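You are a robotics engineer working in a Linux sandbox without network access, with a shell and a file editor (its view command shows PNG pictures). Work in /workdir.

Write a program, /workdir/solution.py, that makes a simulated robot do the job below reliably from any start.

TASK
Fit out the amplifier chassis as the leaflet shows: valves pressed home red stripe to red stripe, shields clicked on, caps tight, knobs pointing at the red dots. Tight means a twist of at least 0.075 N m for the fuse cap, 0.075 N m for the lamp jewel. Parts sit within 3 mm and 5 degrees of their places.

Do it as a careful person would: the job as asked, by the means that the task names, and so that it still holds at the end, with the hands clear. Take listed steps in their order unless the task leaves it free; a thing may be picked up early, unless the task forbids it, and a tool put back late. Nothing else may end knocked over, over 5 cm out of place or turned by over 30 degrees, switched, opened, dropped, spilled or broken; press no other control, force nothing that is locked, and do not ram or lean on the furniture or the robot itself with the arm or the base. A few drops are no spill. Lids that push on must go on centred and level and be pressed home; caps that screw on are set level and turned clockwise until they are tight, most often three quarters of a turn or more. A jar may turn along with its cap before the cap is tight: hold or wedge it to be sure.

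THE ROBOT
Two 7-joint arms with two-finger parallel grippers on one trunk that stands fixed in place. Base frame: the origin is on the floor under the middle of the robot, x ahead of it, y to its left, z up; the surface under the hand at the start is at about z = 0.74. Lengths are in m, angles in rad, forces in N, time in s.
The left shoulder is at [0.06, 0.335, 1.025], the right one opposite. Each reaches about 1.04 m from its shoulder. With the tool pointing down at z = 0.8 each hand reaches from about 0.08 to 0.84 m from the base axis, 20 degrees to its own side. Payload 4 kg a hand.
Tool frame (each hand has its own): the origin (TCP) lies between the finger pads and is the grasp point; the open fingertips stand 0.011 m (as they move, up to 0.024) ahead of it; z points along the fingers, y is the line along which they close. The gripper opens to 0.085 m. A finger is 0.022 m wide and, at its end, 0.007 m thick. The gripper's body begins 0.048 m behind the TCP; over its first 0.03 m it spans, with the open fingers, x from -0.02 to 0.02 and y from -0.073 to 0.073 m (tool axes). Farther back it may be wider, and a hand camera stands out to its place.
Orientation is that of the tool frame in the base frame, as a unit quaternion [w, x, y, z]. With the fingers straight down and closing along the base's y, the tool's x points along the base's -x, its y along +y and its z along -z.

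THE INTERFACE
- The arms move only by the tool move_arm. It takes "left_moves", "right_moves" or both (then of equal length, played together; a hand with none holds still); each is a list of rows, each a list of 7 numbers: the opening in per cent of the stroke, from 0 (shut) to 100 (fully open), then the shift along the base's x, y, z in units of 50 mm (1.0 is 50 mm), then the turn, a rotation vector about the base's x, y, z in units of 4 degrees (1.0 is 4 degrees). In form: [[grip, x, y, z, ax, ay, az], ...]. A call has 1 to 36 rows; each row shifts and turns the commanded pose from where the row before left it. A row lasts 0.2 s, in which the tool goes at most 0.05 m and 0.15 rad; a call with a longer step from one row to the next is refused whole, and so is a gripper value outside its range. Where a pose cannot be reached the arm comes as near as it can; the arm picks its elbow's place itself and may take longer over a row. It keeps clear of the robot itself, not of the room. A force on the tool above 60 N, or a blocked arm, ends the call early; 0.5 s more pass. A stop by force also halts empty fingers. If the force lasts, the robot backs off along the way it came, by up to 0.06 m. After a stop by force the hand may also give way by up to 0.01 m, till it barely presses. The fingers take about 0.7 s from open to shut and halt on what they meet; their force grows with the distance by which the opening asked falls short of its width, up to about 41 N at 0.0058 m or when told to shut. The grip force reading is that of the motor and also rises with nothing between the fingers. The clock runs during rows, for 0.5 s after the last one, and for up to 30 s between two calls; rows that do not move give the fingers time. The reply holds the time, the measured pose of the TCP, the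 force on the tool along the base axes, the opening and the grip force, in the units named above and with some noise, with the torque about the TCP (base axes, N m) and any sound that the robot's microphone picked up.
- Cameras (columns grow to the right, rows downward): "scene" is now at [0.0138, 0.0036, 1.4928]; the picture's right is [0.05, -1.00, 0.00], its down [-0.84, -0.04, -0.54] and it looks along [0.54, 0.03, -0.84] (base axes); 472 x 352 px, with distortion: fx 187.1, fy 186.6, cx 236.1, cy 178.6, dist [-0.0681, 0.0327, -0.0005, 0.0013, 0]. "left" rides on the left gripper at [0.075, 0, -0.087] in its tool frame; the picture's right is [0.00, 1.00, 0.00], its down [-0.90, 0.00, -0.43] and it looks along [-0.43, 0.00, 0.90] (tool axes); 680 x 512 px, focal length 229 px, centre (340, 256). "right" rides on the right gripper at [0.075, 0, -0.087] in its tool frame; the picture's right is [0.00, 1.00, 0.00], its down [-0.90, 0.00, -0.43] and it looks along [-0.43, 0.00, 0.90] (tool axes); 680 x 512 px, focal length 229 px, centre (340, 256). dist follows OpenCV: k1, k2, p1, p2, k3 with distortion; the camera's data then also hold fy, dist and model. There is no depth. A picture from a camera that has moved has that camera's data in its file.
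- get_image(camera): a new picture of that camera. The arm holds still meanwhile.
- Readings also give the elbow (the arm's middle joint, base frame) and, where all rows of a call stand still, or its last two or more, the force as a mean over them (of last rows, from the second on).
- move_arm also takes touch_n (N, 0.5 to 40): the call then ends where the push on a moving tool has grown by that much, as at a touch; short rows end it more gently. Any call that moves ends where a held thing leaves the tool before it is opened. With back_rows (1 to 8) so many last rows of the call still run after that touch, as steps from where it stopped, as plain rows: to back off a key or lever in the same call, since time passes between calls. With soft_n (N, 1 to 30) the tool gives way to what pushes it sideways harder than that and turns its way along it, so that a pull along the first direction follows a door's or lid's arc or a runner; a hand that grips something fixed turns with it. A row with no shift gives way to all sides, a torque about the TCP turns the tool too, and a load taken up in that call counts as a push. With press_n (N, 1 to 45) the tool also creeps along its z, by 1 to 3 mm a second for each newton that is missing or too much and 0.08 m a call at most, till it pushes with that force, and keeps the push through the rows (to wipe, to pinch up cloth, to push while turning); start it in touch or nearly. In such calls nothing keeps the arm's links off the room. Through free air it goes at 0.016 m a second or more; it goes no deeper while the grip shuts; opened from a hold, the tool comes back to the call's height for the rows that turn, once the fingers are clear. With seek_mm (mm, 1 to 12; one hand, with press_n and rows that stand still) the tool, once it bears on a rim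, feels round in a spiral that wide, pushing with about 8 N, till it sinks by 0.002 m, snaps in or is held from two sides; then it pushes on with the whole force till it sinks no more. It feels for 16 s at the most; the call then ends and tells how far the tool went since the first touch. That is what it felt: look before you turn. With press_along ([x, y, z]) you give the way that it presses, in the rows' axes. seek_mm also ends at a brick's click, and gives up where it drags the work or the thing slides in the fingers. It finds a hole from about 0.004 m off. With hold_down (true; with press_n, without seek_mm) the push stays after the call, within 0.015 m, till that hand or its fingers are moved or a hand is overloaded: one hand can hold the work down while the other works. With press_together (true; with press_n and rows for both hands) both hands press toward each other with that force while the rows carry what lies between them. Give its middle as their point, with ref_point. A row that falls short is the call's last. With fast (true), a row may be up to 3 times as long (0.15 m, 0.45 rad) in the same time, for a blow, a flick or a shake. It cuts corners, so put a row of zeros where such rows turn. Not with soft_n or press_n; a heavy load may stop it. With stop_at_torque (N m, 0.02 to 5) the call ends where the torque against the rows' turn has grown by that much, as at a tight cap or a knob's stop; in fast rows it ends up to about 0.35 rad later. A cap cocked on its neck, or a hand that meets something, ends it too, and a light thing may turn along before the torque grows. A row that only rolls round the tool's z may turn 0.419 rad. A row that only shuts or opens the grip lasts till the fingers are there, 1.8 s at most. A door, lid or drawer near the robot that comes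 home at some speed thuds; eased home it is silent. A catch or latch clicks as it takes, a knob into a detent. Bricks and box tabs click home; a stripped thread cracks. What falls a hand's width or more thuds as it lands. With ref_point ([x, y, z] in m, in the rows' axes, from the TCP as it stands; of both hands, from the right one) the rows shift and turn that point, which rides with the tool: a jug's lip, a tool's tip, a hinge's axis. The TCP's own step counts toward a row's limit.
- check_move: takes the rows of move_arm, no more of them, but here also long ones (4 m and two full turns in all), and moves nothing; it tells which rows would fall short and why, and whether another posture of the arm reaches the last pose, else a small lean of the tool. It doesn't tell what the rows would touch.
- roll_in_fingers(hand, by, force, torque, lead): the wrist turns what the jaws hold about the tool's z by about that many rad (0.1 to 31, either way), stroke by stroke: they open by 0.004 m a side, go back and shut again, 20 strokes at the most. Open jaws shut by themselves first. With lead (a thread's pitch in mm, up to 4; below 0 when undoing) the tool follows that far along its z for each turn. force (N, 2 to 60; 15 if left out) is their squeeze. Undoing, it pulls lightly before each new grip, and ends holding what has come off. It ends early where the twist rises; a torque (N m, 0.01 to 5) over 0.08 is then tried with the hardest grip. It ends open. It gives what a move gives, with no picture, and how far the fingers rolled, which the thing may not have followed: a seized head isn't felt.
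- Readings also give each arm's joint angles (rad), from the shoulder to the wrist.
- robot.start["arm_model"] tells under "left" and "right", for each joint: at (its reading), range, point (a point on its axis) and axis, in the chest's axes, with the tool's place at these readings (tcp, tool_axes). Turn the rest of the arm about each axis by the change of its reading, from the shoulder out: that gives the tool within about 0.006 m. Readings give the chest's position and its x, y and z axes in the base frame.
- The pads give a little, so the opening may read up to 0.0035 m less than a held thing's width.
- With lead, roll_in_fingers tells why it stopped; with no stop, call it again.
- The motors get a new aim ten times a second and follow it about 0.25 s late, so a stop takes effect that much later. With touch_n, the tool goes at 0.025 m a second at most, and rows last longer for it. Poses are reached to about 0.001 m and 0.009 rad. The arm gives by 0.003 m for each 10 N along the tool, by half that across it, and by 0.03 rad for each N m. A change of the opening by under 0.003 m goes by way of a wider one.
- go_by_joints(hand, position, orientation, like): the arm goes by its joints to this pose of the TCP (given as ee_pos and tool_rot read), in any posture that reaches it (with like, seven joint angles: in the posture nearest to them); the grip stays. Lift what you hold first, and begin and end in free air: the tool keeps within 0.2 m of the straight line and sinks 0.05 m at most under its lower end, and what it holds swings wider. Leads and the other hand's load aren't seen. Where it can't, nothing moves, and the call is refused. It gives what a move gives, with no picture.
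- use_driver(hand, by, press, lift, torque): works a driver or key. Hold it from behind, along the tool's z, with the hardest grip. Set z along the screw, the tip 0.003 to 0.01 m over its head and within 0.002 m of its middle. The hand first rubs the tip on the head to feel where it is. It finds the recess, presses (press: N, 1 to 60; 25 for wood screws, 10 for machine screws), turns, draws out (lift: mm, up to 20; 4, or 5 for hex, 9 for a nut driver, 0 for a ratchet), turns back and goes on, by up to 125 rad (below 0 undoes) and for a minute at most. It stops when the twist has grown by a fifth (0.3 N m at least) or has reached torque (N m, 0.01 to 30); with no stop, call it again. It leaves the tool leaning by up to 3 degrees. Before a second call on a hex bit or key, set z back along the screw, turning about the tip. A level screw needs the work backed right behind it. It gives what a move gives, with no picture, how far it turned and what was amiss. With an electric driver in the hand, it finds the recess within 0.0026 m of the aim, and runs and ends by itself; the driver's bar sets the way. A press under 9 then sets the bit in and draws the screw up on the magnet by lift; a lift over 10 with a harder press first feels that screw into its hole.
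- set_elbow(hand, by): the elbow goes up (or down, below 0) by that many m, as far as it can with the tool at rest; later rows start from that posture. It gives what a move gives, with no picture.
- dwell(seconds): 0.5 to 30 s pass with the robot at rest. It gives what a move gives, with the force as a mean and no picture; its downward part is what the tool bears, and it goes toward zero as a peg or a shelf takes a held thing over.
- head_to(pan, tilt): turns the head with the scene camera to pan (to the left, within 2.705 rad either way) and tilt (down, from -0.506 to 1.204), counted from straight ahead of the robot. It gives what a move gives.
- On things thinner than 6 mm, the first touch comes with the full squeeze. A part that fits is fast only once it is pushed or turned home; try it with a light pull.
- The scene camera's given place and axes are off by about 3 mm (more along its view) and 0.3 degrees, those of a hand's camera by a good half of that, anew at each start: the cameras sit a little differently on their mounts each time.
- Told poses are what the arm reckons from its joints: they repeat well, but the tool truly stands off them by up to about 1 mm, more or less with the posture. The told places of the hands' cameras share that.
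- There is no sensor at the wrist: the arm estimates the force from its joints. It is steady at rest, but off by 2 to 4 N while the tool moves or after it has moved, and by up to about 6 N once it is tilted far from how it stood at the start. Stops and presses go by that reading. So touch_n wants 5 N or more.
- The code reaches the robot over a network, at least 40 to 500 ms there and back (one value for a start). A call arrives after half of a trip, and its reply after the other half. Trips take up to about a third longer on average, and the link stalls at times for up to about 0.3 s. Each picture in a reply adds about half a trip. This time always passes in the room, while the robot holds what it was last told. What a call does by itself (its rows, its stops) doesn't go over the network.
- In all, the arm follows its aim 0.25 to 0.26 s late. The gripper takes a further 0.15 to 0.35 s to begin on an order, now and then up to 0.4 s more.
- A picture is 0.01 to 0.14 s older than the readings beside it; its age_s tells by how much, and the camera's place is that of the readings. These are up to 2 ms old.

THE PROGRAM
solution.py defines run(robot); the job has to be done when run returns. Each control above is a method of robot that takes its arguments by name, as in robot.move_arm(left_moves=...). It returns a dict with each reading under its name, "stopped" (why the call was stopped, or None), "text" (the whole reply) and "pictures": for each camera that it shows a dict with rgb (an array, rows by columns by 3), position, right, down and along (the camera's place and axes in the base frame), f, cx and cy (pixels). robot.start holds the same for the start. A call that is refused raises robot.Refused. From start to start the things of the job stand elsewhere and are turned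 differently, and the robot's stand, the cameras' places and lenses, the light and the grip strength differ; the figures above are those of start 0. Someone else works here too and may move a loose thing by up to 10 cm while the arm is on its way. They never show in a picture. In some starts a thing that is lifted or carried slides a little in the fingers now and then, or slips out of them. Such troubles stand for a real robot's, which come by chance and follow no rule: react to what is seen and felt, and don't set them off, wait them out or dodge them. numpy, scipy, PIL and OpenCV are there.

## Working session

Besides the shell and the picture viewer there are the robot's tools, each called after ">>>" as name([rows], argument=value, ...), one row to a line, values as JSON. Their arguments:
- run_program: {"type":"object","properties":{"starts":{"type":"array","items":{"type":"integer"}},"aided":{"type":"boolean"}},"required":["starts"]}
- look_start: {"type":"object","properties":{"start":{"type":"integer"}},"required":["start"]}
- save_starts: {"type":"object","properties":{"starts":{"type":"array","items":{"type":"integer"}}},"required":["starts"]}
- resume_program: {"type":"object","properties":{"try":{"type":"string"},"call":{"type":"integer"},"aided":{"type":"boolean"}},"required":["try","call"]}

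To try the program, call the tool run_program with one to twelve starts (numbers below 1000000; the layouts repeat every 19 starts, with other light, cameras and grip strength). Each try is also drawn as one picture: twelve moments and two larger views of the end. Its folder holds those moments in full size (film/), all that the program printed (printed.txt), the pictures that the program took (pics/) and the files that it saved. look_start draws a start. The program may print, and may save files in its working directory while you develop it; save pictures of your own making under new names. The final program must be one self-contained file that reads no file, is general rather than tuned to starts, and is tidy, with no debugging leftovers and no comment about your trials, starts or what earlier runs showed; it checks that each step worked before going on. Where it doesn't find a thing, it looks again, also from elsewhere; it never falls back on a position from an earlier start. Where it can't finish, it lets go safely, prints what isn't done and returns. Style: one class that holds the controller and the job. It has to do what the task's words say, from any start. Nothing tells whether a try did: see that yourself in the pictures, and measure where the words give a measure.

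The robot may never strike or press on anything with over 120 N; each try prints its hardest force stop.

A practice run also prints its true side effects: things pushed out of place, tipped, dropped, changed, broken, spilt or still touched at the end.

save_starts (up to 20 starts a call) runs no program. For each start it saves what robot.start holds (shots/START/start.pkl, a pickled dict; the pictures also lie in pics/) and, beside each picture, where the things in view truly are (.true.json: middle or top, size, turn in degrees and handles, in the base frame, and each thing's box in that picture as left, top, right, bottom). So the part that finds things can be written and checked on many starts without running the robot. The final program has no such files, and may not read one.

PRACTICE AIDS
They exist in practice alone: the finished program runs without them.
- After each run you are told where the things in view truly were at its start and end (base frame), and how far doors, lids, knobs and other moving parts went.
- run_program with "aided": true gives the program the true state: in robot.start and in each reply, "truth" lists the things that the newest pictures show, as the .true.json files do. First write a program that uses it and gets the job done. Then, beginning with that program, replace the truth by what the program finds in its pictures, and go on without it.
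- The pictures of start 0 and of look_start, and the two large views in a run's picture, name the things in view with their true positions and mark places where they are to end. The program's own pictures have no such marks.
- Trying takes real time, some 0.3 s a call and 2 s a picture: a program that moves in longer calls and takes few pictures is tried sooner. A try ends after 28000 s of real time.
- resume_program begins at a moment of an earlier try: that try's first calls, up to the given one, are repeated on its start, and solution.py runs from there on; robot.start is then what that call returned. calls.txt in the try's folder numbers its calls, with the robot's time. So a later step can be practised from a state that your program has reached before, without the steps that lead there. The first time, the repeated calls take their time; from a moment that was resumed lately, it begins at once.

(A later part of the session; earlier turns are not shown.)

```bash
cd /workdir; cat src/a_head.py src/b_see.py
```

```text
"""Fit out the valve amplifier chassis in the order that its leaflet shows."""
from itertools import product
from types import SimpleNamespace as Record

import cv2
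import numpy as np
from scipy.ndimage import maximum_filter
from scipy.optimize import least_squares
from scipy.spatial.transform import Rotation

cv2.setNumThreads(1)

MM = 1e-3
EX, EY, EZ = np.eye(3)
DOWN = np.diag([-1.0, 1.0, -1.0])
SIDE = {'left': 1, 'right': -1}
BENCH_Z = 0.74


# ---------------------------------------------------------------- geometry

def unit(v):
    return v / np.maximum(np.linalg.norm(v, axis=-1, keepdims=True), 1e-9)


def turn(axis, degrees):
    return Rotation.from_rotvec(np.radians(degrees) * unit(np.asarray(axis, float))).as_matrix()


def swing(a, b):
    """The shortest rotation that takes direction a to direction b."""
    return turn(np.cross(a, b), angle(a, b))


def angle(a, b):
    return np.degrees(np.arctan2(np.linalg.norm(np.cross(a, b), axis=-1), np.sum(a * b, -1)))


def wrap(degrees):
    return (degrees + 180) % 360 - 180


def across(axis):
    """Two unit vectors square to the axis and to each other."""
    u = unit(np.cross(EY if abs(axis[2]) > 0.7 else EZ, axis))
    return u, np.cross(axis, u)


def ramp(value, zero, one):
    return np.clip((value - zero) / (one - zero), 0, 1)


def box(name, low, high, origin=(0, 0, 0), axes=np.eye(3)):
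    """A box given by two corners (mm) in the frame at origin with these axes."""
    low, high = np.array(low) * MM, np.array(high) * MM
    return Record(name=name, centre=origin + axes @ (low + high) / 2, half=abs(high - low) / 2, axes=axes)


def corners(b):
    return b.centre + np.array(list(product((-1, 1), repeat=3))) * b.half @ b.axes.T


def box_gap(b, points):
    q = abs((points - b.centre) @ b.axes) - b.half
    return np.linalg.norm(np.maximum(q, 0), axis=-1) + np.minimum(q.max(-1), 0)


def plane_grid(centre, axes, rows, columns, step):
    a, b = np.arange(-rows, rows + 1) * step, np.arange(-columns, columns + 1) * step
    return centre + a[:, None, None] * axes[:, 0] + b[None, :, None] * axes[:, 1]


# ---------------------------------------------------------------- the hand

def reach_of_tips(width):
    """How far the fingertips stand ahead of the TCP at this opening."""
    return 0.024 - 0.013 * (max(width - 0.01, 0) / 0.075) ** 2


def hand_boxes(width):
    """The gripper, its camera and the wrist as boxes in the tool frame."""
    w, tip = width / MM / 2, reach_of_tips(width) / MM
    boxes = [box('palm', (-20, -40, -100), (20, 40, -48)),
             box('camera', (20, -16, -118), (99, 16, -80)),
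             box('plug', (-57, -20, -126), (-20, 20, -79)),
             box('bracket', (20, -50, -190), (83, 50, -129)),
             box('neck', (-36, -36, -240), (36, 36, -88)),
             box('wrist', (-50, -50, -370), (50, 50, -240))]
    for s in (-1, 1):
        boxes.append(box('finger', (-11, s * w, tip - 40), (11, s * (w + 8), tip)))
        joint, corner, knuckle = (w + 7.5, tip - 44.5), (w + 25.5, tip - 51), (max(58, w + 25), -72)
        for a, b, depth in ((joint, corner, 13.5), (corner, knuckle, 13.5), (joint, (12.7, -78), 19.5)):
            a, b = np.array([0, s * a[0], a[1]]), np.array([0, s * b[0], b[1]])
            along = unit(b - a)
            axes = np.stack([EX, np.cross(along, EX), along], 1)
            boxes.append(box('link', (-depth, -6.5, -6), (depth, 6.5, np.linalg.norm(b - a) + 6), a * MM, axes))
        boxes.append(box('link', (-13.5, s * 30, -88), (13.5, s * (max(58, w + 25) + 5), -66)))
    return boxes


# ---------------------------------------------------------------- pictures

def make_view(picture, mount=np.zeros(6)):
    """A picture with its camera; mount is the camera's correction (shift, turn) in its own axes."""
    axes = Rotation.from_matrix(np.stack([picture[k] for k in ('right', 'down', 'along')], 1)).as_matrix()
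    return Record(rgb=picture['rgb'], pos=picture['position'] + axes @ mount[:3],
                  axes=axes @ Rotation.from_rotvec(mount[3:]).as_matrix(), dist=picture.get('dist'),
                  f=np.array([picture['f'], picture.get('fy', picture['f'])]),
                  c=np.array([picture['cx'], picture['cy']]) - 0.5)


def project(view, points):
    p = (points - view.pos) @ view.axes
    q = p[..., :2] / np.maximum(p[..., 2:], 1e-3)
    if view.dist is not None:
        k1, k2, p1, p2, k3 = view.dist
        x, y = q[..., 0], q[..., 1]
        r = x * x + y * y
        g = 1 + r * (k1 + r * (k2 + r * k3))
        q = np.stack([x * g + 2 * p1 * x * y + p2 * (r + 2 * x * x), y * g + p1 * (r + 2 * y * y) + 2 * p2 * x * y], -1)
    return q * view.f + view.c


def lookup(image, pixels):
    """The image's values at these pixels (rows x columns x 2); zero outside it."""
    return cv2.remap(image, np.ascontiguousarray(pixels, np.float32), None, cv2.INTER_LINEAR)


def blur(image, sigma):
    return cv2.GaussianBlur(image, (0, 0), sigma)


def set_depth(view, boxes):
    """Note for each pixel how far (mm) it can see among these boxes; returns where it looks at the bench."""
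    rows, columns = view.rgb.shape[:2]
    u, v = np.meshgrid(np.arange(0.5, columns, 2), np.arange(0.5, rows, 2))
    rays = np.stack([(u - view.c[0]) / view.f[0], (v - view.c[1]) / view.f[1], np.ones_like(u)], -1) @ view.axes.T
    rays = rays.astype(np.float32)
    floor = np.minimum((BENCH_Z - view.pos[2]) / np.minimum(rays[..., 2], -1e-6), 2).astype(np.float32)
    depth = floor.copy()
    for b in (b for b in boxes if b.name != 'fitting'):
        start, near, far = (view.pos - b.centre) @ b.axes, 0, 9
        for k in range(3):
            step = 1 / (rays @ b.axes[:, k].astype(np.float32) + 1e-9)
            middle, half = -float(start[k]) * step, float(b.half[k]) * abs(step)
            near, far = np.maximum(near, middle - half), np.minimum(far, middle + half)
        depth = np.where(near < far, np.minimum(depth, near), depth)
    view.depth = (cv2.resize(depth, (columns, rows)) * 1000 * ~view.hidden).astype(np.uint16)
    return (cv2.resize(np.uint8((depth == floor) & (floor < 0.6)), (columns, rows)) > 0) & ~view.hidden


def hand_mask(view, tcp, axes, width):
    mask = np.zeros(view.rgb.shape[:2], np.uint8)
    for b in hand_boxes(width):
        if b.name in ('palm', 'finger', 'link'):
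            outline = np.clip(project(view, tcp + corners(b) @ axes.T), -5000, 5000).astype(np.int32)
            cv2.fillConvexPoly(mask, cv2.convexHull(outline), 1)
    return cv2.dilate(mask, np.ones((5, 5), np.uint8)) > 0


def develop(view, boxes, hidden, bench_colour):
    """Add the maps that the part finder reads; colours are taken relative to the bench's."""
    view.hidden = hidden
    bench = set_depth(view, boxes)
    light = np.log(blur(view.rgb.astype(np.float32), 0.6) + 8)
    colour = light @ np.array([[1 / 3, 1, 0], [1 / 3, -1, 1], [1 / 3, 0, -1]], np.float32)
    wood = colour[bench & (colour[..., 2] > 0.25) & (colour[..., 1] > 0.08)][::7]
    view.bench_colour = np.median(wood, 0) if len(wood) > 500 else bench_colour
    colour -= view.bench_colour
    level = np.exp(colour[..., 0] / 2)
    busy = blur(np.minimum(abs(level - blur(level, 2)), 0.12), 1.5)
    view.colour = np.clip(np.dstack([colour * [50, 100, 100] + 128, busy * 2000]) + 0.5, 0, 255).astype(np.uint8)
    shade = np.dstack([2 * level, 1.2 * colour[..., 1] * level, 1.2 * colour[..., 2] * level])
    maps = []
    for sigma, floor in ((0.6, 0.02), (2.0, 0.01)):
        gy, gx = np.gradient(blur(shade, sigma), axis=(0, 1))
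        xx, yy, xy = (gx * gx).sum(2), (gy * gy).sum(2), (gx * gy).sum(2)
        strength = np.sqrt(xx + yy) + 1e-6
        scale = 60 / strength / (blur(strength, 1.5 + sigma) + floor)
        maps += [(xx - yy) * scale, 2 * xy * scale]
    view.edges = np.clip(np.dstack(maps) + 128.5, 0, 255).astype(np.uint8)
    return view


def channels(colour):
    """Brightness, red against green, green against blue (log ratios to the bench's) and local contrast."""
    c = colour.astype(np.float32)
    return (c[..., 0] - 128) / 50, (c[..., 1] - 128) / 100, (c[..., 2] - 128) / 100, c[..., 3] / 2000


def likeness(colour, ranges):
    """How well the colours fit a material, from 0 to 1."""
    levels = channels(np.arange(256)[:, None].repeat(4, 1))
    fit = 1
    for k, (level, (low, high), soft) in enumerate(zip(levels, ranges, (0.2, 0.05, 0.06, 0.015))):
        fit = fit * np.exp(-((level - np.clip(level, low, high)) / soft) ** 2)[colour[..., k]]
    return fit


# ---------------------------------------------------------------- the parts

def shape(length, sides=(), rims=(), dome=None, bands=(), faces=()):
    """Probe points of a turned part, in mm from its foot, for its outline and for its materials.

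    A point's five numbers go with (top, axis, toward the camera, sideways, up the picture). Its six weights go
    with (always, seen from the side, from above, from below, top rim in sight, foot rim in sight).
    """
    points, tangents, weights = [], [], []
    for s0, s1, r0, r1 in sides:
        n = int(np.clip((s1 - s0) / 4, 2, 8))
        for t, y in product((np.arange(n) + 0.5) / n, (-1, 1)):
            points.append((s0 + t * (s1 - s0), 0, y * (r0 + t * (r1 - r0)), 0))
            tangents.append((s1 - s0, 0, y * (r1 - r0), 0))
            weights.append(np.array([0, 1, 0, 0, 0, 0]) * (s1 - s0) / n)
    for s, r, facing in rims:
        n = 16 if r > 6 else 8
        for phi in (np.arange(n) + 0.5) * 2 * np.pi / n:
            x, y = np.cos(phi), np.sin(phi)
            if x > 0 or facing:
                points.append((s, r * x, r * y, 0))
                tangents.append((0, -y, x, 0))
                weight = [0, 1, facing > 0, facing < 0, 0, 0] if x > 0 else [0, 0, 0, 0, facing > 0, facing < 0]
                weights.append(np.array(weight) * 5 * r / n)
    patches = []
    if dome:
        s, r, height, material = dome
        for phi in (np.arange(10) + 0.5) * np.pi / 10:
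            y, z = np.cos(phi), np.sin(phi)
            points.append((s, 0, r * y, r * z))
            tangents.append((0, 0, -z, y))
            weights.append(np.array([1, 0, 0, 0, 0, 0]) * np.pi * r / 10)
        spots = [(s + 0.6 * height, 0, 0.6 * r * y, 0) for y in (-1, 0, 1)]
        spots += [(s + 0.3 * height, 0.5 * r, 0.4 * r * y, 0) for y in (-1, 1)]
        spots += [(s, 0, 0.3 * r * y, 0.7 * r) for y in (-1, 1)]
        patches.append((material, spots, [0.6, 0, 0.4, -0.6, 0, 0]))
    for s0, s1, r, material in bands:
        spots = [(s0 + t * (s1 - s0), r * np.cos(phi), r * np.sin(phi), 0)
                 for t in (0.2, 0.5, 0.8) for phi in (-0.7, 0, 0.7)]
        patches.append((material, spots, [0, 1, 0, 0, 0, 0]))
    for s, r, material in faces:
        spots = [(s, r * np.cos(phi), r * np.sin(phi), 0) for phi in np.arange(8) * np.pi / 4]
        patches.append((material, spots, [0, 0, s > 0, s == 0, 0, 0]))

    def table(rows, first):
        rows = (np.array(rows, float) - [first * length, 0, 0, 0]) * MM
        return np.column_stack([np.full(len(rows), first), rows]).astype(np.float32)

    return Record(points=table(points, 1), tangents=table(tangents, 0), weights=np.array(weights, np.float32),
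                  patches=[(m, table(spots, 1), np.array(w, np.float32)) for m, spots, w in patches],
                  squash=dome[2] / dome[1] if dome else 1)


# Ranges of brightness, red/green, green/blue and local contrast.
MATERIALS = {
    'mirror': ((-0.6, 0.9), (-0.2, -0.08), (-0.4, -0.2), (0.04, 1)),
    'plate': ((-0.9, -0.25), (-0.18, -0.08), (-0.32, -0.2), (0, 1)),
    'black': ((-3, -0.8), (-0.2, 0.06), (-0.36, 0.1), (0, 1)),
    'red': ((-1, 0), (0.5, 1.3), (-0.4, 0.1), (0, 1)),
    'brown': ((-1.3, -0.3), (0.18, 0.55), (-0.2, 0.12), (0, 1)),
    'brass': ((-1, 0.3), (0.03, 0.35), (0.25, 1.3), (0, 1)),
    'white': ((0.1, 1), (-0.2, -0.1), (-0.42, -0.2), (0, 1)),
    'cream': ((0.15, 0.9), (-0.14, -0.08), (-0.19, -0.11), (0, 1)),
    'pale': ((-0.5, 0.9), (-0.18, -0.05), (-0.3, -0.08), (0, 1)),
    'bench': ((-1.2, 0.6), (-0.04, 0.06), (-0.07, 0.12), (0, 0.03)),
    'rack': ((-1.2, -0.4), (-0.2, -0.13), (-0.37, -0.25), (0, 1)),
    'grey': ((-0.5, 0.9), (-0.19, -0.11), (-0.35, -0.2), (0, 1)),
}
SHAPES = {
    'fuse': dict(length=32, sides=[(0, 32, 3.2, 3.2)], rims=[(32, 3.1, 1), (25.6, 3.2, 0), (6.4, 3.2, 0), (0, 3.1, -1)],
                 bands=[(7, 25, 3, 'grey')], faces=[(32, 1.3, 'white')]),
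    'bulb': dict(length=27, sides=[(0, 12, 4.5, 4.5), (13, 23, 4.7, 5.1)], rims=[(12.3, 4.4, 0), (0.3, 4.3, -1)],
                 dome=(23, 4.9, 4.5, 'white'), bands=[(1, 11, 4.5, 'brass'), (14, 23, 5, 'pale')]),
    'fuse cap': dict(length=18, sides=[(1, 17, 8.8, 8.8)], rims=[(17.8, 8.2, 1), (0.8, 8.5, -1)],
                     bands=[(1, 17, 9, 'black')], faces=[(18, 5, 'black'), (0, 6, 'black')]),
    'jewel': dict(length=22, sides=[(0, 9, 10.3, 10.3), (11, 16, 8, 8)], rims=[(11, 7.8, 0), (0, 10, -1)],
                  dome=(15, 8.2, 7.5, 'red'), bands=[(11, 17, 8, 'red')]),
    'knob': dict(length=17, sides=[(3, 17, 10.1, 9)], rims=[(17, 9, 1), (0, 10.8, -1)],
                 bands=[(2, 16, 9.5, 'pale')], faces=[(17, 5, 'cream'), (0, 7, 'cream')]),
    'shield': dict(length=67, sides=[(0, 64, 14, 14)], rims=[(66.6, 13.1, 1), (66.6, 5.6, 1), (0, 14, -1)],
                   bands=[(5, 62, 14, 'pale')], faces=[(67, 9.7, 'grey'), (67, 3, 'black')]),
    'small valve': dict(length=58, sides=[(9, 45, 10.7, 10.7), (19, 37, 7.3, 7.3)],
                        rims=[(45.8, 10.3, 0), (18.5, 7.5, 0), (10, 10.3, -1)],
                        dome=(46, 10.3, 8.5, 'mirror'), bands=[(19, 37, 7, 'plate')]),
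    'power valve': dict(length=82, sides=[(14, 34, 15.6, 15.6), (35, 69, 14.5, 14.5)],
                        rims=[(69.5, 14.5, 0), (34, 15, 0), (14, 15.6, -1)],
                        dome=(71, 14.5, 12.5, 'mirror'), bands=[(15, 33, 15.5, 'black'), (48, 66, 9, 'plate')]),
    'rectifier': dict(length=96, sides=[(14, 34, 15.6, 15.6), (40, 85, 18, 18)],
                      rims=[(85.5, 17.9, 0), (34, 15.5, 0), (14, 15.6, -1)],
                      dome=(86, 17.9, 11.5, 'mirror'), bands=[(15, 33, 15.5, 'brown'), (48, 79, 11, 'plate')]),
    'thumb nut': dict(length=10, sides=[(1, 9, 8.8, 8.8)], rims=[(9.5, 8.4, 1), (0.5, 8.5, -1)],
                      bands=[(1, 9, 9, 'black')], faces=[(10, 6, 'black')]),
}
# The score of a clear sighting.
CLEAR = {'fuse': 1.55, 'bulb': 1.4, 'fuse cap': 1.55, 'jewel': 1.4, 'knob': 1.55, 'shield': 1.5, 'small valve': 1.12,
         'power valve': 1.2, 'rectifier': 1.0, 'thumb nut': 1.55}
# Points (height over the foot, radius, slope of the surface in degrees) of the red stripe or the knob's pointer.
MARK = {'small valve': [(s, 10.7, 0) for s in range(12, 46, 4)] + [(48, 10.2, 20), (50.5, 9, 35), (52.5, 7.2, 50), (54, 5, 65)],
        'power valve': [(s, 15.6, 0) for s in range(17, 33, 3)] + [(73, 14.2, 15), (76, 13.2, 30), (79, 11, 45), (81, 8.5, 60)],
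        'rectifier': [(s, 15.6, 0) for s in range(17, 33, 3)] + [(88, 17.5, 20), (91, 15.8, 40), (93.5, 13, 55), (95, 10, 70)],
        'knob': [(17, r, 90) for r in (4, 5, 6, 7, 8)] + [(s, 10.4 - s / 13, 5) for s in (5, 8, 11, 14)]}
# How far above the bench (mm) the foot of a part is when it stands in its hole of the rack.
IN_RACK = {'fuse': 4, 'bulb': 8, 'small valve': 13, 'power valve': 6, 'rectifier': 6}
# What draws the eye to each kind: material, size (mm) and depths under the top (mm) at which it may show.
CUES = {
    'fuse': [('white', 3, (0, 10, 16))],
    'bulb': [('white', 4, (4,)), ('brass', 4, (21,))],
    'fuse cap': [('black', 8, (7,))],
    'thumb nut': [('black', 8, (4,))],
    'jewel': [('red', 7, (6,))],
    'knob': [('cream', 8, (1, 8, 16))],
    'shield': [('black', 5, (0,)), ('grey', 12, (2, 18, 34, 50))],
    'small valve': [('mirror', 9, (9,)), ('plate', 8, (28,))],
    'power valve': [('mirror', 12, (9,)), ('black', 13, (58,))],
    'rectifier': [('mirror', 12, (9,)), ('brown', 13, (71,))],
}
MODELS = {name: shape(**spec) for name, spec in SHAPES.items()}


def rate(views, kind, tops, axes, coarse=False):
    """How well the outline, and how well the materials, of a part in these poses fit the views."""
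    model = MODELS[kind]
    pos, rot = np.array([v.pos for v in views]), np.array([v.axes for v in views])
    top, axis = (tops - pos[:, None]) @ rot, axes @ rot
    eye = -unit(top)
    cos = np.sum(eye * axis, -1, keepdims=True)
    sin = np.sqrt(np.maximum(1 - cos * cos, 0))
    toward = unit(eye - cos * axis)
    upward = (sin * axis - cos * toward) * np.hypot(model.squash * sin, cos)
    basis = np.stack([top, axis, toward, np.cross(axis, toward), upward], 2).astype(np.float32)
    aspect = np.concatenate([np.ones_like(cos), sin, np.maximum(cos, 0), np.maximum(-cos, 0),
                             ramp(cos, -0.1, 0.1), ramp(-cos, -0.1, 0.1)], -1).astype(np.float32)

    def read(table, layer):
        p = table @ basis
        q = p[..., :2] / np.maximum(p[..., 2:], 1e-3)
        pixels = [np.float32(v.f) * k + np.float32(v.c) for v, k in zip(views, q)]
        depth = np.array([lookup(v.depth, k) for v, k in zip(views, pixels)])
        values = np.array([lookup(getattr(v, layer), k) for v, k in zip(views, pixels)])
        return q, values, (depth > p[..., 2] * 1000 - 4) & (p[..., 2] > 0.03)

    q, e, seen = read(model.points, 'edges')
    e = e[..., 2 * coarse:2 * coarse + 2] - np.float32(128)
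    t = model.tangents @ basis
    tx, ty = t[..., 0] - q[..., 0] * t[..., 2], t[..., 1] - q[..., 1] * t[..., 2]
    edge = (e[..., 0] * (ty * ty - tx * tx) - e[..., 1] * 2 * tx * ty) / (tx * tx + ty * ty + 1e-20) / 60
    weight = aspect @ model.weights.T
    weight /= weight.sum(-1, keepdims=True)
    outline = (edge * weight * seen).sum((0, 2)) / ((weight * seen).sum((0, 2)) + 0.3)
    total, amount = 0, 0.3
    for material, table, weight in model.patches:
        _, colour, seen = read(table, 'colour')
        weight = seen * np.maximum(aspect @ weight, 0)[..., None] / len(table)
        total = total + (likeness(colour, MATERIALS[material]) * weight).sum((0, 2))
        amount = amount + weight.sum((0, 2))
    return outline, total / amount


def length_of(kind):
    return SHAPES[kind]['length'] * MM


def radius_of(kind):
    return max(side[2] for side in SHAPES[kind]['sides']) * MM


def middle_of(part):
    return part.top - part.axis * length_of(part.kind) / 2


def lowest(kind, tops, axes):
    spec = SHAPES[kind]
    rings = [(s, r) for s0, s1, r0, r1 in spec['sides'] for s, r in ((s0, r0), (s1, r1))] + [(0, 4), (spec['length'], 2)]
    s, radius = np.array(rings).T * MM
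    up = axes[..., 2:]
    return (tops[..., 2:] + (s - length_of(kind)) * up - radius * np.sqrt(np.maximum(1 - up * up, 0))).min(-1)


def balls(kind, tops, axes):
    """Centres and radius of a row of balls that fills the part."""
    length = length_of(kind)
    radius = min(radius_of(kind), length / 2)
    depths = np.linspace(radius, length - SHAPES[kind]['sides'][0][0] * MM / 2 - radius, int(1.5 * length / radius))
    return tops[..., None, :] - depths[:, None] * axes[..., None, :], radius


def merit(views, kind, tops, axes, solids, coarse=False):
    """The fit to the views; where solids are given, less a penalty for being sunk into them or afloat."""
    outline, material = rate(views, kind, tops, axes, coarse)
    score = outline + 0.5 * material
    if solids is None:
        return score
    gaps = [lowest(kind, tops, axes) - BENCH_Z]
    centres, radius = balls(kind, tops, axes)
    for b in solids:
        gap = box_gap(b, centres).min(-1) - radius
        gaps.append(np.where(axes[:, 2] > 0.999, np.maximum(gap, 0), gap) if b.name == 'rack' and kind in IN_RACK else gap)
    gaps = np.array(gaps)
    return score - 60 * np.maximum(-0.002 - gaps, 0).sum(0) - 25 * np.maximum(gaps.min(0) - 0.005, 0)


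def polish(views, kind, middle, axis, solids, freedom, steps=(3, 1.5, 0.8, 0.4, 0.2)):
    """Move a part to where it fits the views best. It may 'slide' level, 'shift' any way, 'swivel' or go 'free'."""
    half = length_of(kind) / 2
    if solids is not None:
        solids = [b for b in solids if box_gap(b, middle) < half + 0.03]
    for step in steps:
        for _ in range(6):
            u, v = across(axis)
            shifts = {'slide': (EX, EY), 'swivel': (u, axis)}.get(freedom, (u, v, axis))
            tilts = {'swivel': (u,), 'free': (u, v)}.get(freedom, ())
            lever = step * MM / 2 / max(half, 0.012)
            moves = [(np.zeros(3), axis)] + [(s * step * MM * d, axis) for d in shifts for s in (-1, 1)]
            moves += [(s * lever * half * end * d, unit(axis + s * lever * d)) for d in tilts for s in (-1, 1) for end in (-1, 1)]
            middles, axes = middle + np.array([m[0] for m in moves]), np.array([m[1] for m in moves])
            score = merit(views, kind, middles + half * axes, axes, solids, coarse=step > 2)
            best = score.argmax()
            middle, axis = middles[best], axes[best]
            if best == 0:
                break
    return Record(kind=kind, top=middle + half * axis, axis=axis, score=score[best])


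def settle(views, part, solids):
    """Fit the part as leaning freely, and as standing or lying on what is under it, which is likelier."""
    kind, half = part.kind, length_of(part.kind) / 2
    free = polish(views, kind, middle_of(part), part.axis, solids, 'free')
    middle, rests = middle_of(free), []
    levels = [BENCH_Z] + [b.centre[2] + b.half[2] for b in solids
                          if b.axes[2, 2] > 0.99 and box_gap(b, np.array([*middle[:2], b.centre[2]])) < 0.003]
    if free.axis[2] > 0.75:
        if kind in IN_RACK and any(b.name == 'rack' and box_gap(b, free.top - 1.8 * half * EZ) < 0.01 for b in solids):
            levels.append(BENCH_Z + IN_RACK[kind] * MM)
        rests += [([*free.top[:2], z + half], EZ, 'slide', 0.1) for z in levels]
    if free.axis[2] < -0.75:
        rests += [([*middle[:2], z + half], axis, 'slide', bonus) for z in levels for axis, bonus in ((-EZ, 0.05), (EZ, 0.1))]
    if abs(free.axis[2]) < 0.6:
        rests += [([*middle[:2], z + radius_of(kind)], unit(free.axis * [1, 1, 0]), 'swivel', 0.08) for z in levels]
    fits, stubby = [free], half < 0.012
    for start, axis, freedom, bonus in rests:
        if abs(start[2] - middle[2]) < 0.008:
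            fits.append(polish(views, kind, np.array(start), axis, solids, freedom))
            fits[-1].score += bonus
    free.score -= 0.12 * stubby
    return max(fits, key=lambda p: p.score)


def best_views(views, point, count):
    """The nearest views that show the point."""
    shown = [v for v in views
             if lookup(v.depth, project(v, point[None, None]))[0, 0] * MM > (point - v.pos) @ v.axes[:, 2] - 0.01 > 0]
    return sorted(shown, key=lambda v: np.linalg.norm(v.pos - point))[:count]


def shares(views, materials, low, high, step):
    """For each cell (z, x, y) of a grid and each material: the share of the views that show it there."""
    xs, ys, zs = (np.arange(a, b + step / 2, step, dtype=np.float32) for a, b in zip(low, high))
    total = np.zeros((len(zs), len(xs), len(ys), len(materials)), np.float32)
    amount = np.full(total.shape[:3], 0.5, np.float32)
    for v in views:
        maps = np.dstack([cv2.convertScaleAbs(blur(likeness(v.colour, MATERIALS[m]), 1), alpha=255) for m in materials])
        rot, f, c = np.float32(v.axes), np.float32(v.f), np.float32(v.c)
        flat = xs[:, None, None] * rot[0] + ys[:, None] * rot[1] - np.float32(v.pos @ v.axes)
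        for k, z in enumerate(zs):
            p = flat + z * rot[2]
            pixels = p[..., :2] / np.maximum(p[..., 2:], 1e-3) * f + c
            weight = (lookup(v.depth, pixels) > p[..., 2] * 1000 - 3) * ramp(p[..., 2], 0.45, 0.25) * (p[..., 2] > 0.04)
            total[k] += lookup(maps, pixels).reshape(total.shape[1:]) * weight[..., None]
            amount[k] += weight
    total /= 255 * amount[..., None]
    return total, amount


def cue_points(views, cues, solids, low, high, count):
    """For each (material, size): the free places between low and high where the views agree on such a blob."""
    step = 0.003
    materials = sorted({m for m, _ in cues})
    share, _ = shares(views, materials, low, high, step)
    found = {}
    for material, size in cues:
        sigma = size * MM / step
        blob = np.array([blur(s, 0.5 * sigma) - 0.8 * blur(s, 1.4 * sigma) for s in share[..., materials.index(material)]])
        k, i, j = np.nonzero((blob > 0.06) & (blob == maximum_filter(blob, (5, 2 * int(sigma) + 1, 2 * int(sigma) + 1))))
        points = (low + np.column_stack([i, j, k]) * step)[np.argsort(-blob[k, i, j])]
        for b in solids:
            points = points[box_gap(b, points) > (0.002 if b.name != 'rack' else -0.002)]
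        found[material, size] = points[:count]
    return found


DIRECTIONS = np.array([EZ, -EZ] + [turn(EZ, a) @ turn(EY, tilt) @ EZ
                                   for tilt, n in ((20, 8), (40, 14), (65, 20), (90, 24)) for a in np.arange(n) * 360 / n])


def find_parts(views, kinds, solids, low, high, count=12):
    """Every pose of these kinds that the views support between low and high, the best first."""
    cues = cue_points(views, {c[:2] for kind in kinds for c in CUES[kind]}, solids, np.array(low), high, 2 * count)
    found = []
    for kind in kinds:
        guesses = []
        for material, size, depths in CUES[kind]:
            axes = np.tile(DIRECTIONS, (len(depths), 1))
            for point in cues[material, size]:
                near = best_views(views, point, 7)
                tops = point + axes * np.repeat(depths, len(DIRECTIONS))[:, None] * MM
                sunk = np.maximum(BENCH_Z - lowest(kind, tops, axes), 0)
                tops[:, 2] += sunk
                able = np.flatnonzero(sunk < 0.012)
                if len(near) < 2 or not len(able):
                    continue
                score = merit(near[:5], kind, tops[able], axes[able], [b for b in solids if box_gap(b, point) < 0.1], True)
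                for group in (abs(axes[able, 2]) > 0.99, abs(axes[able, 2]) < 0.99):
                    k = np.where(group, score, -9).argmax()
                    if group[k] and score[k] > 0.3:
                        guesses.append((score[k], near, Record(kind=kind, top=tops[able[k]], axis=axes[able[k]])))
        fits = []
        for _, near, guess in sorted(guesses, key=lambda g: -g[0])[:2 * count]:
            fit = polish(near, kind, middle_of(guess), guess.axis, solids, 'free' if abs(guess.axis[2]) < 0.99 else 'shift', (3, 1.5))
            fits.append((fit, near))
        kept = []
        for fit, near in sorted(fits, key=lambda f: -f[0].score):
            if len(kept) < count and fit.score > 0.5 and not any(
                    np.linalg.norm(fit.top - p.top) < 0.006 and angle(fit.axis, p.axis) < 25 for p in kept):
                kept.append(settle(near, fit, solids))
        found += kept
    parts = []
    for part in sorted(found, key=lambda p: -trust(p)):
        if trust(part) > 0.55 and not any(overlap(part, other) for other in parts):
            parts.append(part)
    return parts


def trust(part):
    return part.score / CLEAR[part.kind]


def overlap(a, b):
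    (p, r), (q, s) = balls(a.kind, a.top, a.axis), balls(b.kind, b.top, b.axis)
    return np.linalg.norm(p[:, None] - q, axis=-1).min() < max(0.75 * (r + s), max(r, s))


def find_mark(views, part):
    """The direction from the part's axis to its stripe or pointer, and how clearly that shows."""
    s, r, slope = np.array(MARK[part.kind], float).T[:, :, None, None]
    u, v = across(part.axis)
    phi = np.radians(np.arange(360))[:, None]
    radial = np.cos(phi) * u + np.sin(phi) * v
    points = part.top + (s * MM - length_of(part.kind)) * part.axis + r * MM * radial
    normals = np.cos(np.radians(slope)) * radial + np.sin(np.radians(slope)) * part.axis
    total, amount = np.zeros(360), np.full(360, 1.0)
    for view in views:
        pixels, depth = project(view, points), (points - view.pos) @ view.axes[:, 2]
        level, red, _, _ = channels(lookup(view.colour, pixels))
        value = -level if part.kind == 'knob' else 2 * red
        ring = cv2.blur(np.tile(value, 3), (7, 1))
        ridge = ring[:, 360:720] - np.maximum(ring[:, 340:700], ring[:, 380:740])
        weight = ramp(np.sum(unit(view.pos - points) * normals, -1), 0.1, 0.6) * (0.15 / np.maximum(depth, 0.1)) ** 2
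        weight *= lookup(view.depth, pixels) * MM > depth - 0.004
        total += (np.clip(ridge, 0, 1.5) * weight).sum(0)
        amount += weight.sum(0)
    profile = np.convolve(np.tile(total / amount, 3), np.hanning(9) / 4, 'same')[360:720]
    near = (profile.argmax() + np.arange(-15, 16)) % 360
    share = np.maximum(profile[near] - profile.max() / 2, 1e-9)
    return unit(share @ radial[near]), profile.max()
```

```bash
cd /workdir; cat src/c_room.py src/d_plan.py
```

```text
# ---------------------------------------------------------------- the workplace

# Places on the chassis, in mm from the middle of its top under the row of sockets.
NOVAL = [(0, y, 12) for y in (125, 80, 35)]
OCTAL = [(0, y, 15) for y in (-18, -68, -122)]
DOTS = [(-42.5, y, 0) for y in (118, 72, 26, -20)]
SHAFTS = [(-58, y, 0) for _, y, _ in DOTS]
LAMP_HOLDER, FUSE_HOLDER = (-58, -72, 11), (-58, -122, 18)
CHASSIS_HEIGHT = 0.0565
RACK_SIZE = (226, 100, 20)


def furniture(origin, axes, leaflet, rack):
    """What stands round the chassis; leaflet gives the left and right edges (mm) of the one behind it."""
    floor = origin - EZ * CHASSIS_HEIGHT
    boxes = [box('chassis', (-85, -155, -57), (95, 155, 0), origin, axes),
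             box('transformer', (47, 89, 0), (83, 125, 55), origin, axes),
             box('transformer', (50, -32, 0), (100, 40, 52), origin, axes),
             box('transformer', (50, -140, 0), (105, -52, 56), origin, axes),
             box('pedals', (14, 364, 0), (146, 900, 12), floor, axes),
             box('pedals', (8, 380, 0), (150, 900, 48), floor, axes),
             box('pedals', (45, 400, 0), (135, 900, 66), floor, axes),
             box('ukulele', (-35, -900, 0), (85, -445, 55), floor, axes),
             box('wall', (330, -1500, 0), (400, 1500, 1200), floor, axes),
             box('shelf', (105, -1500, 580), (330, 60, 1000), floor, axes),
             box('shelf', (200, -95, 410), (330, -45, 600), floor, axes)]
    for x, left, right in ((122, *leaflet), (200, 900, 370), (132, -390, -900)):
        boxes.append(box('leaflet', (0, right, 0), (90, left, 305), floor + axes @ EX * x * MM, axes @ turn(EY, 28)))
        boxes.append(box('leaflet', (x + 25, right - 4, 0), (330, left + 4, 20), floor, axes))
    for places, radius in ((NOVAL, 11), (OCTAL, 14), ([LAMP_HOLDER, FUSE_HOLDER], 7), (SHAFTS, 3)):
        boxes += [box('fitting', (x - radius, y - radius, 0), (x + radius, y + radius, z or 12), origin, axes)
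                  for x, y, z in places]
    return boxes + ([rack] if rack else [])


def find_rack(views, origin):
    """The rack as a box, by its dark grey top with the bench around it; None where the views show none."""
    step, (length, width, height) = 0.002, RACK_SIZE
    low = np.array([origin[0] - 0.32, origin[1] - 0.5, BENCH_Z + height * MM])
    share, _ = shares(views, ['rack', 'bench'], low, low + [0.66, 1.0, 0], step)
    picture = share[0, ..., 0] - share[0, ..., 1]
    cells, best = plane_grid(np.zeros(3), np.eye(3), 70, 70, step / MM), (0.45, None, None)
    for yaw in np.arange(-90, 90, 1.5):
        q = abs(cells @ turn(EZ, yaw))
        outside = np.maximum(q[..., 0] - length / 2, q[..., 1] - width / 2)
        inside, border = ramp(outside, 1, -1) * (outside > -14), ramp(outside, -1, 1) * (outside < 10)
        fit = cv2.matchTemplate(picture, np.float32(inside / inside.sum() - border / border.sum()), cv2.TM_CCORR)
        if fit.max() > best[0]:
            best = fit.max(), np.unravel_index(fit.argmax(), fit.shape), yaw
    if best[1] is None:
        return None
    centre = low + np.array([best[1][0] + 70, best[1][1] + 70, 0]) * step
    return box('rack', (-length / 2, -width / 2, -height), (length / 2, width / 2, 0), centre, turn(EZ, best[2]))


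def bench_seen(views, points):
    """Whether at least two views show bare bench at each of these points."""
    votes = 0
    for v in views:
        pixels, depth = project(v, points), (points - v.pos) @ v.axes[:, 2]
        votes += ((likeness(lookup(v.colour, pixels), MATERIALS['bench']) > 0.6)
                  & (lookup(v.depth, pixels) > 0) & (depth > 0.04) & (depth < 0.45))
    return votes >= 2


def find_leaflet_edge(views, origin, axes, side):
    """How far (mm) the leaflet behind the chassis reaches to this side, by where the bare bench begins."""
    floor = origin - EZ * CHASSIS_HEIGHT + axes @ [0.2, side * 0.22, 0]
    bare = bench_seen(views, plane_grid(floor, axes * [1, side, 1], 25, 65, 0.002)).mean(0)
    edges = np.arange(15, 116)
    return side * (220 + 2 * (edges[np.argmax([bare[k:k + 15].mean() - 2 * bare[k - 15:k].mean() for k in edges])] - 65))


LANDMARKS = [(kind, np.array(p) * MM) for kind, places in (('noval', NOVAL), ('octal', OCTAL), ('dot', DOTS)) for p in places]


def spot_chassis(view):
    """The score, origin and yaw of the row of white sockets that fits a wide view best."""
    step, centre = 0.002, np.array([0.58, 0, BENCH_Z + CHASSIS_HEIGHT + 0.012])
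    picture = lookup(view.rgb, project(view, plane_grid(centre, np.eye(3), 200, 280, step))).mean(2, dtype=np.float32)
    cells, best = plane_grid(np.zeros(3), np.eye(3), 40, 90, step), (0, None, None)
    for yaw in np.arange(-30, 30.1, 1.5):
        x, y, _ = np.moveaxis(cells @ turn(EZ, yaw) / MM, -1, 0)
        discs = sum(ramp(np.hypot(x, y - p[1]), r + 1, r - 1) for row, r in ((NOVAL, 12.3), (OCTAL, 16)) for p in row)
        score, cell = best_match(picture, discs, (abs(x + 5) < 30) & (abs(y) < 150))
        if score > best[0]:
            best = score, centre + np.array([*cell * step, -0.012]), yaw
    return best


def best_match(picture, pattern, mask):
    """How well the pattern fits the picture at best, and how many cells off the picture's middle that is."""
    fit = cv2.matchTemplate(np.float32(picture), np.float32(pattern), cv2.TM_CCOEFF_NORMED, mask=np.float32(mask))
    fit[~(abs(fit) <= 1)] = 0
    i, j = np.unravel_index(fit.argmax(), fit.shape)
    if not (0 < i < fit.shape[0] - 1 and 0 < j < fit.shape[1] - 1):
        return 0, np.zeros(2)
    before, after = np.array([fit[i - 1, j], fit[i, j - 1]]), np.array([fit[i + 1, j], fit[i, j + 1]])
    return fit[i, j], (i, j) + (before - after) / 2 / (before + after - 2 * fit[i, j] - 1e-9) - (np.array(fit.shape) - 1) / 2


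def find_landmark(view, kind, point, axes, search):
    """The score and place of an empty socket or a red dot near the point."""
    step, size = 0.25, 20 if kind == 'dot' else 60
    cells = size + int(search / MM / step)
    picture = lookup(view.rgb, project(view, plane_grid(point, axes, cells, cells, step * MM))).astype(np.float32)
    x, y, _ = np.moveaxis(plane_grid(np.zeros(3), np.eye(3), size, size, step), -1, 0)

    def disc(cx, cy, radius):
        return ramp(np.hypot(x - cx, y - cy), radius + step / 2, radius - step / 2)

    def bar(x0, x1, half):
        return ramp(np.maximum(abs(y) - half, np.maximum(x0 - x, x - x1)), step / 2, -step / 2)

    if kind == 'dot':
        picture, pattern, radius = (picture[..., 0] - picture[..., 1]) / (picture.mean(2) + 10), disc(0, 0, 1.8), 4.5
    else:
        if kind == 'noval':
            holes = [disc(5.95 * np.cos(a), 5.95 * np.sin(a), 0.9) for a in np.radians(np.arange(-144, 145, 36))]
            holes, radius = holes + [bar(-10.8, -4.7, 0.9)], 10.5
        else:
            holes = [disc(8.73 * np.cos(a), 8.73 * np.sin(a), 1.5) for a in np.radians(np.arange(22.5, 360, 45))]
            holes, radius = holes + [disc(0, 0, 4), bar(-5.8, -3.8, 1.2), bar(-16, -10.6, 0.9)], 14
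        picture, pattern = picture[..., 1], -np.minimum(sum(holes), 1)
    pixel = np.linalg.norm(point - view.pos) / view.f[0] / MM
    score, cell = best_match(picture, blur(np.float32(pattern), 0.7 * pixel / step), np.hypot(x, y) < radius)
    return score, point + axes[:, :2] @ cell * step * MM


def sight_landmarks(view, origin, axes, search):
    """The landmarks that the view shows well, as (place on the chassis, place seen)."""
    sightings = []
    for kind, place in LANDMARKS:
        point = origin + axes @ place
        if np.linalg.norm(project(view, point) - view.c * [1, 0.7]) < view.f[0]:
            score, seen = find_landmark(view, kind, point, axes, search)
            if score > 0.75:
                sightings.append((place, seen))
    return sightings


def calibrate(pictures, origin, yaw):
    """The camera's mount and the chassis' origin and yaw that agree with all pictures; None if they show too little."""
    axes = turn(EZ, yaw)
    first = sight_landmarks(make_view(pictures[0]), origin, axes, 0.014)
    if len(first) < 3:
        return None
    origin = origin + np.median([seen - origin - axes @ place for place, seen in first], axis=0)
    sightings = [(p, np.array(sight_landmarks(make_view(p), origin, axes, 0.007))) for p in pictures]
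    sightings = [(p, s[:, 0], project(make_view(p), s[:, 1])) for p, s in sightings if len(s) >= 3]
    if len(sightings) < 4:
        return None

    def errors(x):
        rot = turn(EZ, yaw + np.degrees(x[9]))
        misses = [project(make_view(p, x[:6]), origin + x[6:9] + places @ rot.T) - pixels for p, places, pixels in sightings]
        return np.concatenate([m.ravel() for m in misses] + [x[:3] * 100, x[3:6] * 67])

    x = least_squares(errors, np.zeros(10), loss='soft_l1', f_scale=0.3, x_scale=1e-3).x
    return x[:6], origin + x[6:9], yaw + np.degrees(x[9])


# ---------------------------------------------------------------- reach and clearance

UPPER_ARM, FOREARM, WRIST = 0.421, 0.314, 0.3095
FULL_WIDTH = 0.085
PLENTY = 0.03


def stance(pos, axes):
    """A pose as six numbers: place, lean from the vertical (a level rotation vector) and yaw, both in degrees."""
    lean = swing(-EZ, axes[:, 2])
    level = lean.T @ axes @ DOWN
    return np.array([*pos, *Rotation.from_matrix(lean).as_rotvec(degrees=True)[:2],
                     np.degrees(np.arctan2(level[1, 0], level[0, 0]))])


def poses_of(stances):
    s = np.atleast_2d(stances)
    lean = Rotation.from_rotvec(np.column_stack([s[:, 3:5], 0 * s[:, 0]]), degrees=True)
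    return s[:, :3], (lean * Rotation.from_rotvec(s[:, 5:] * EZ, degrees=True)).as_matrix() @ DOWN


def between(a, b, step, degrees):
    """Stances from a (left out) to b, no farther apart than this."""
    n = max(np.linalg.norm(b[:3] - a[:3]) / step, (np.linalg.norm(b[3:5] - a[3:5]) + abs(b[5] - a[5])) / degrees, 1)
    return np.linspace(a, b, int(np.ceil(n)) + 1)[1:]


def posture(hand, pos, axes):
    """The arm with its elbow up: forearm points, the wrist's roll, and how near (m) it is to a limit of reach."""
    shoulder = np.array([0.06, SIDE[hand] * 0.335, 1.025])
    wrist = pos - WRIST * axes[:, :, 2]
    span = np.linalg.norm(wrist - shoulder, axis=1, keepdims=True)
    along = (wrist - shoulder) / span
    out = (UPPER_ARM ** 2 - FOREARM ** 2 + span ** 2) / (2 * span)
    elbow = shoulder + out * along + np.sqrt(np.maximum(UPPER_ARM ** 2 - out ** 2, 0)) * unit(EZ - along * along[:, 2:])
    x, y, z = np.einsum('pi,pij->jp', unit(wrist - elbow), axes)
    roll, bend = np.degrees(np.arctan2(y, x)), np.degrees(np.arccos(np.clip(z, -1, 1)))
    slack = np.min([0.73 - span[:, 0], span[:, 0] - 0.25, (116 - bend) * 0.003, (bend - 12) * 0.003,
                    (170 - abs(roll)) * 0.002], axis=0)
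    return np.stack([wrist, (wrist + elbow) / 2, elbow], 1), roll, slack


def fill(boxes):
    """Balls (x, y, z, radius, whether part of a finger) that fill the boxes."""
    rows = []
    for b in boxes:
        radius = b.half.min()
        spans = [np.linspace(radius - h, h - radius, int(np.ceil((h - radius) / radius * 1.2)) + 1) for h in b.half]
        rows += [(*(b.centre + b.axes @ p), radius, b.name == 'finger') for p in product(*spans)]
    return np.array(rows, np.float32)


def hand_balls(width, held=None):
    rows = fill(hand_boxes(width))
    if held is None:
        return rows
    radius = radius_of(held.kind)
    depths = np.linspace(radius, length_of(held.kind) - radius / 2, 6)
    return np.vstack([rows, np.float32([(*(held.top - d * held.axis), radius, 0) for d in depths])])


def gap_to(thing, points):
    """The distance of the points from a box or a part."""
    if hasattr(thing, 'half'):
        return box_gap(thing, points)
    d = points - middle_of(thing)
    along = d @ thing.axis
    q = np.stack([abs(along) - length_of(thing.kind) / 2,
                  np.sqrt(np.maximum((d * d).sum(-1) - along ** 2, 0)) - radius_of(thing.kind)], -1)
    return np.linalg.norm(np.maximum(q, 0), axis=-1) + np.minimum(q.max(-1), 0)


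def bounds(thing):
    if hasattr(thing, 'half'):
        centre, half = thing.centre, abs(thing.axes) @ thing.half
    else:
        centre, half = middle_of(thing), abs(thing.axis) * length_of(thing.kind) / 2 + radius_of(thing.kind)
    return np.float32(centre - half), np.float32(centre + half)


def clearance(hand, spheres, pos, axes, things):
    """For each pose the least gap, up to PLENTY, that hand and forearm leave. Fingers may come low over a surface."""
    centres = np.float32(pos[:, None] + spheres[:, :3] @ axes.transpose(0, 2, 1))
    centres[..., 2] += 0.003 * spheres[:, 4]
    centres = np.concatenate([centres, np.float32(posture(hand, pos, axes)[0])], 1)
    radii = np.append(spheres[:, 3], [0.055] * 3)
    gaps = np.minimum(centres[..., 2] - BENCH_Z - radii, PLENTY)
    low, high = centres.min(0) - radii[:, None] - PLENTY, centres.max(0) + radii[:, None] + PLENTY
    for thing in things:
        a, b = bounds(thing)
        near = np.flatnonzero(((low < b) & (high > a)).all(1))
        if len(near):
            gaps[:, near] = np.minimum(gaps[:, near], gap_to(thing, centres[:, near]) - radii[near])
    return gaps.min(1)


def tightness(gap):
    """The cost of leaving no more than this gap."""
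    return np.where(gap < 0.001, np.inf, (np.maximum(0.009 - gap, 0) / 0.004) ** 2 + 8 * (PLENTY - gap))


def strain(slack):
    """The cost of coming this near to a limit of reach."""
    return np.where(slack < 0, np.inf, ramp(slack, 0.035, 0) ** 2)


def plan_route(hand, spheres, start, goal, things, lane):
    """Stances from start to goal that keep clear of things: straight, over them, or by the lane at x = lane."""
    ways = []
    for yaw in start[5] + wrap(goal[5] - start[5]) + np.array([0, 360, -360]):
        end = np.append(goal[:5], yaw)
        ways.append(np.array([start, end]))
        for z, via in product(np.arange(min(start[2], end[2]), 1.08, 0.02), ([], [start], [end], [start, end])):
            xy = np.array([start[:2]] + [(lane, v[1]) for v in via] + [end[:2]])
            share = np.cumsum(np.r_[0, np.linalg.norm(np.diff(xy, axis=0), axis=1) + 1e-3])[:, None]
            level = np.column_stack([xy, np.full(len(xy), z), start[3:] + share / share[-1] * (end - start)[3:]])
            ways.append(np.array([start, *level, end]))

    def effort(way):
        steps = np.diff(way, axis=0)
        return np.linalg.norm(steps[:, :3], axis=1).sum() + 0.02 * len(way) + abs(steps[:, 5]).sum() / 600

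    best = np.inf, None
    for way in sorted(ways, key=effort):
        if effort(way) > best[0]:
            break
        pos, axes = poses_of(np.vstack([way[:1]] + [between(a, b, 0.012, 8) for a, b in zip(way, way[1:])]))
        _, roll, slack = posture(hand, pos, axes)
        if abs(np.diff(roll[1:])).max(initial=0) > 90 or slack.min() < min(slack[0], slack[-1], 0) - 0.004:
            continue
        gap = clearance(hand, spheres, pos, axes, things)
        ends = np.minimum(gap[0] + 0.3 * np.linalg.norm(pos - pos[0], axis=1), gap[-1] + 0.3 * np.linalg.norm(pos - pos[-1], axis=1))
        cost = effort(way) + 20 * np.maximum(np.minimum(ends, 0.016) - gap, 0).sum()
        if gap.min() > min(gap[0] - 0.002, gap[-1] - 0.002, 0.004) and cost < best[0]:
            best = cost, way
    return best[1]


def plan_views(hand, targets, anchors, leans, heights, start, things, count):
    """Stances, clear of things, from which the hand's camera sees the targets from near and from different sides."""
    camera, looking = np.array([0.075, 0, -0.087]), turn(EY, -25.5)
    offsets = list(product((-0.1, 0.35, 0.7), (-0.7, -0.35, 0, 0.35, 0.7))) if len(anchors) == 1 else [(0.1, 0)]
    turns = np.array([(0, 0, 0, *lean, start[5] + yaw) for lean in leans for yaw in range(-180, 180, 45)])
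    shifts = np.array([h * np.array([u, v, -1]) - camera for h in heights for u, v in offsets])
    stances = np.array([(*(anchor + axes @ shift), *s[3:])
                        for anchor in anchors for s, axes in zip(turns, poses_of(turns)[1]) for shift in shifts])
    stances = stances[posture(hand, *poses_of(stances))[2] > 0.005]
    if not len(stances):
        return []
    spheres = hand_balls(FULL_WIDTH)
    stances = np.vstack([s[clearance(hand, spheres, *poses_of(s), things) > 0.014]
                         for s in np.array_split(stances, len(stances) // 300 + 1)])
    if not len(stances):
        return []
    pos, axes = poses_of(stances)
    rays = targets - (pos + axes @ camera)[:, None]
    x, y, z = np.moveaxis(rays @ axes @ looking, -1, 0)
    down, side, distance = -x / np.maximum(z, 1e-3), abs(y) / np.maximum(z, 1e-3), np.linalg.norm(rays, axis=-1)
    seen = (down > -0.95) & (side < 1.2) & ((down < 0.05) | (side < 0.25) & (down < 0.4)) & (distance < 0.4)
    for thing in things:
        if (gap_to(thing, targets) < 0.15).any():
            for back in (0.015, 0.03, 0.05, 0.08, 0.12):
                seen &= gap_to(thing, targets - back * unit(rays)) > 0
    ray = unit(rays)
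    gain = (seen * (0.15 / distance) ** 2)[..., None, None] * (np.eye(3) - ray[..., None] * ray[..., None, :])
    known, roll = np.tile(0.05 * np.eye(3), (len(targets), 1, 1)), posture(hand, pos, axes)[1]
    chosen, at, at_roll = [], start, posture(hand, *poses_of(start))[1][0]
    for _ in range(count):
        travel = np.linalg.norm(stances[:, :3] - at[:3], axis=1) / 0.2 + abs(roll - at_roll) / 40
        travel += np.linalg.norm(stances[:, 3:5] - at[3:5], axis=1) / 20
        worth = np.log(np.linalg.det(known + gain)).mean(1) - (0.1 if len(anchors) == 1 else 0.015) * travel
        k = np.where(np.linalg.norm(stances[:, :3] - at[:3], axis=1) > 0.02 * bool(chosen), worth, -99).argmax()
        chosen.append(stances[k])
        known, at, at_roll = known + gain[k], stances[k], roll[k]
    return chosen


# ---------------------------------------------------------------- grips

# In mm under the top: where the fingertips go in a grip from the top (best, least), and the stretch that can be gripped.
GRIP = {'fuse': (9, 7, 0, 32), 'bulb': (11, 9, 3, 27), 'fuse cap': (13, 10, 0, 18), 'jewel': (18, 16, 4, 22),
        'knob': (13, 10, 0, 17), 'shield': (24, 14, 0, 67), 'small valve': (24, 20, 12, 49),
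        'power valve': (28, 22, 12, 68), 'rectifier': (30, 22, 10, 82)}


def grips(kind):
    """Ways to hold a part: slant of the fingers to its axis, its top and axis in the tool frame, and a cost."""
    best, least, first, last = GRIP[kind]
    tip, ways = reach_of_tips(2 * radius_of(kind)), []
    for depth, cost in ((best, 0), (least, 0.6)):
        ways.append(Record(kind=kind, slant=0, top=EZ * (tip - depth * MM), axis=-EZ, cost=cost, free=0))
    for slant, flip, depth, deep in product((20, 45, 65, 90, 115, 135), (1, -1), np.linspace(first + 3, last, 7), (1.6, 3.2, 5.5, 9)):
        sin, cos = np.sin(np.radians(slant)), np.cos(np.radians(slant))
        upper = depth - min(11 / sin, deep / max(-cos, 1e-3))
        lower = depth + min(11 / sin, deep / max(cos, 1e-3))
        covered = min(lower, last) - max(upper, first)
        if covered > 7:
            axis = np.array([flip * sin, 0, -cos])
            middle = (min(lower, last) + max(upper, first)) / 2
            cost = ramp(covered, 16, 7) + ramp(deep + 6 * abs(cos), 9, 0) + abs(middle - SHAPES[kind]['length'] / 2) / 60
            way = Record(kind=kind, slant=slant, top=EZ * (tip - deep * MM) + depth * MM * axis, axis=axis, cost=cost,
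                         free=upper - 13 * abs(cos) / sin)
            body = fill([b for b in hand_boxes(2 * radius_of(kind)) if b.name not in ('finger', 'link')])
            if (gap_to(way, body[:, :3]) - body[:, 3]).min() > 0.002:
                ways.append(way)
    return ways


def tool_poses(held, top, axis, rolls):
    """The poses of the tool that put a held part's top and axis here; at roll 0 the fingers close level."""
    frame = np.stack([np.cross(EY, held.axis), EY, held.axis], 1)
    level = across(axis)[0] if abs(axis[2]) > 0.995 else unit(np.cross(EZ, axis))
    axes = Rotation.from_rotvec(np.outer(np.radians(rolls), axis)).as_matrix() @ np.stack([np.cross(level, axis), level, axis], 1) @ frame.T
    return top - axes @ held.top, axes


def fingertips_z(pos, axes, width):
    """The height of the fingers' lowest corner."""
    tips = np.array([(x, y * (width / 2 + 0.008), reach_of_tips(width)) for x in (-0.011, 0.011) for y in (-1, 1)])
    return pos[:, 2] + (axes[:, 2] @ tips.T).min(1)
```

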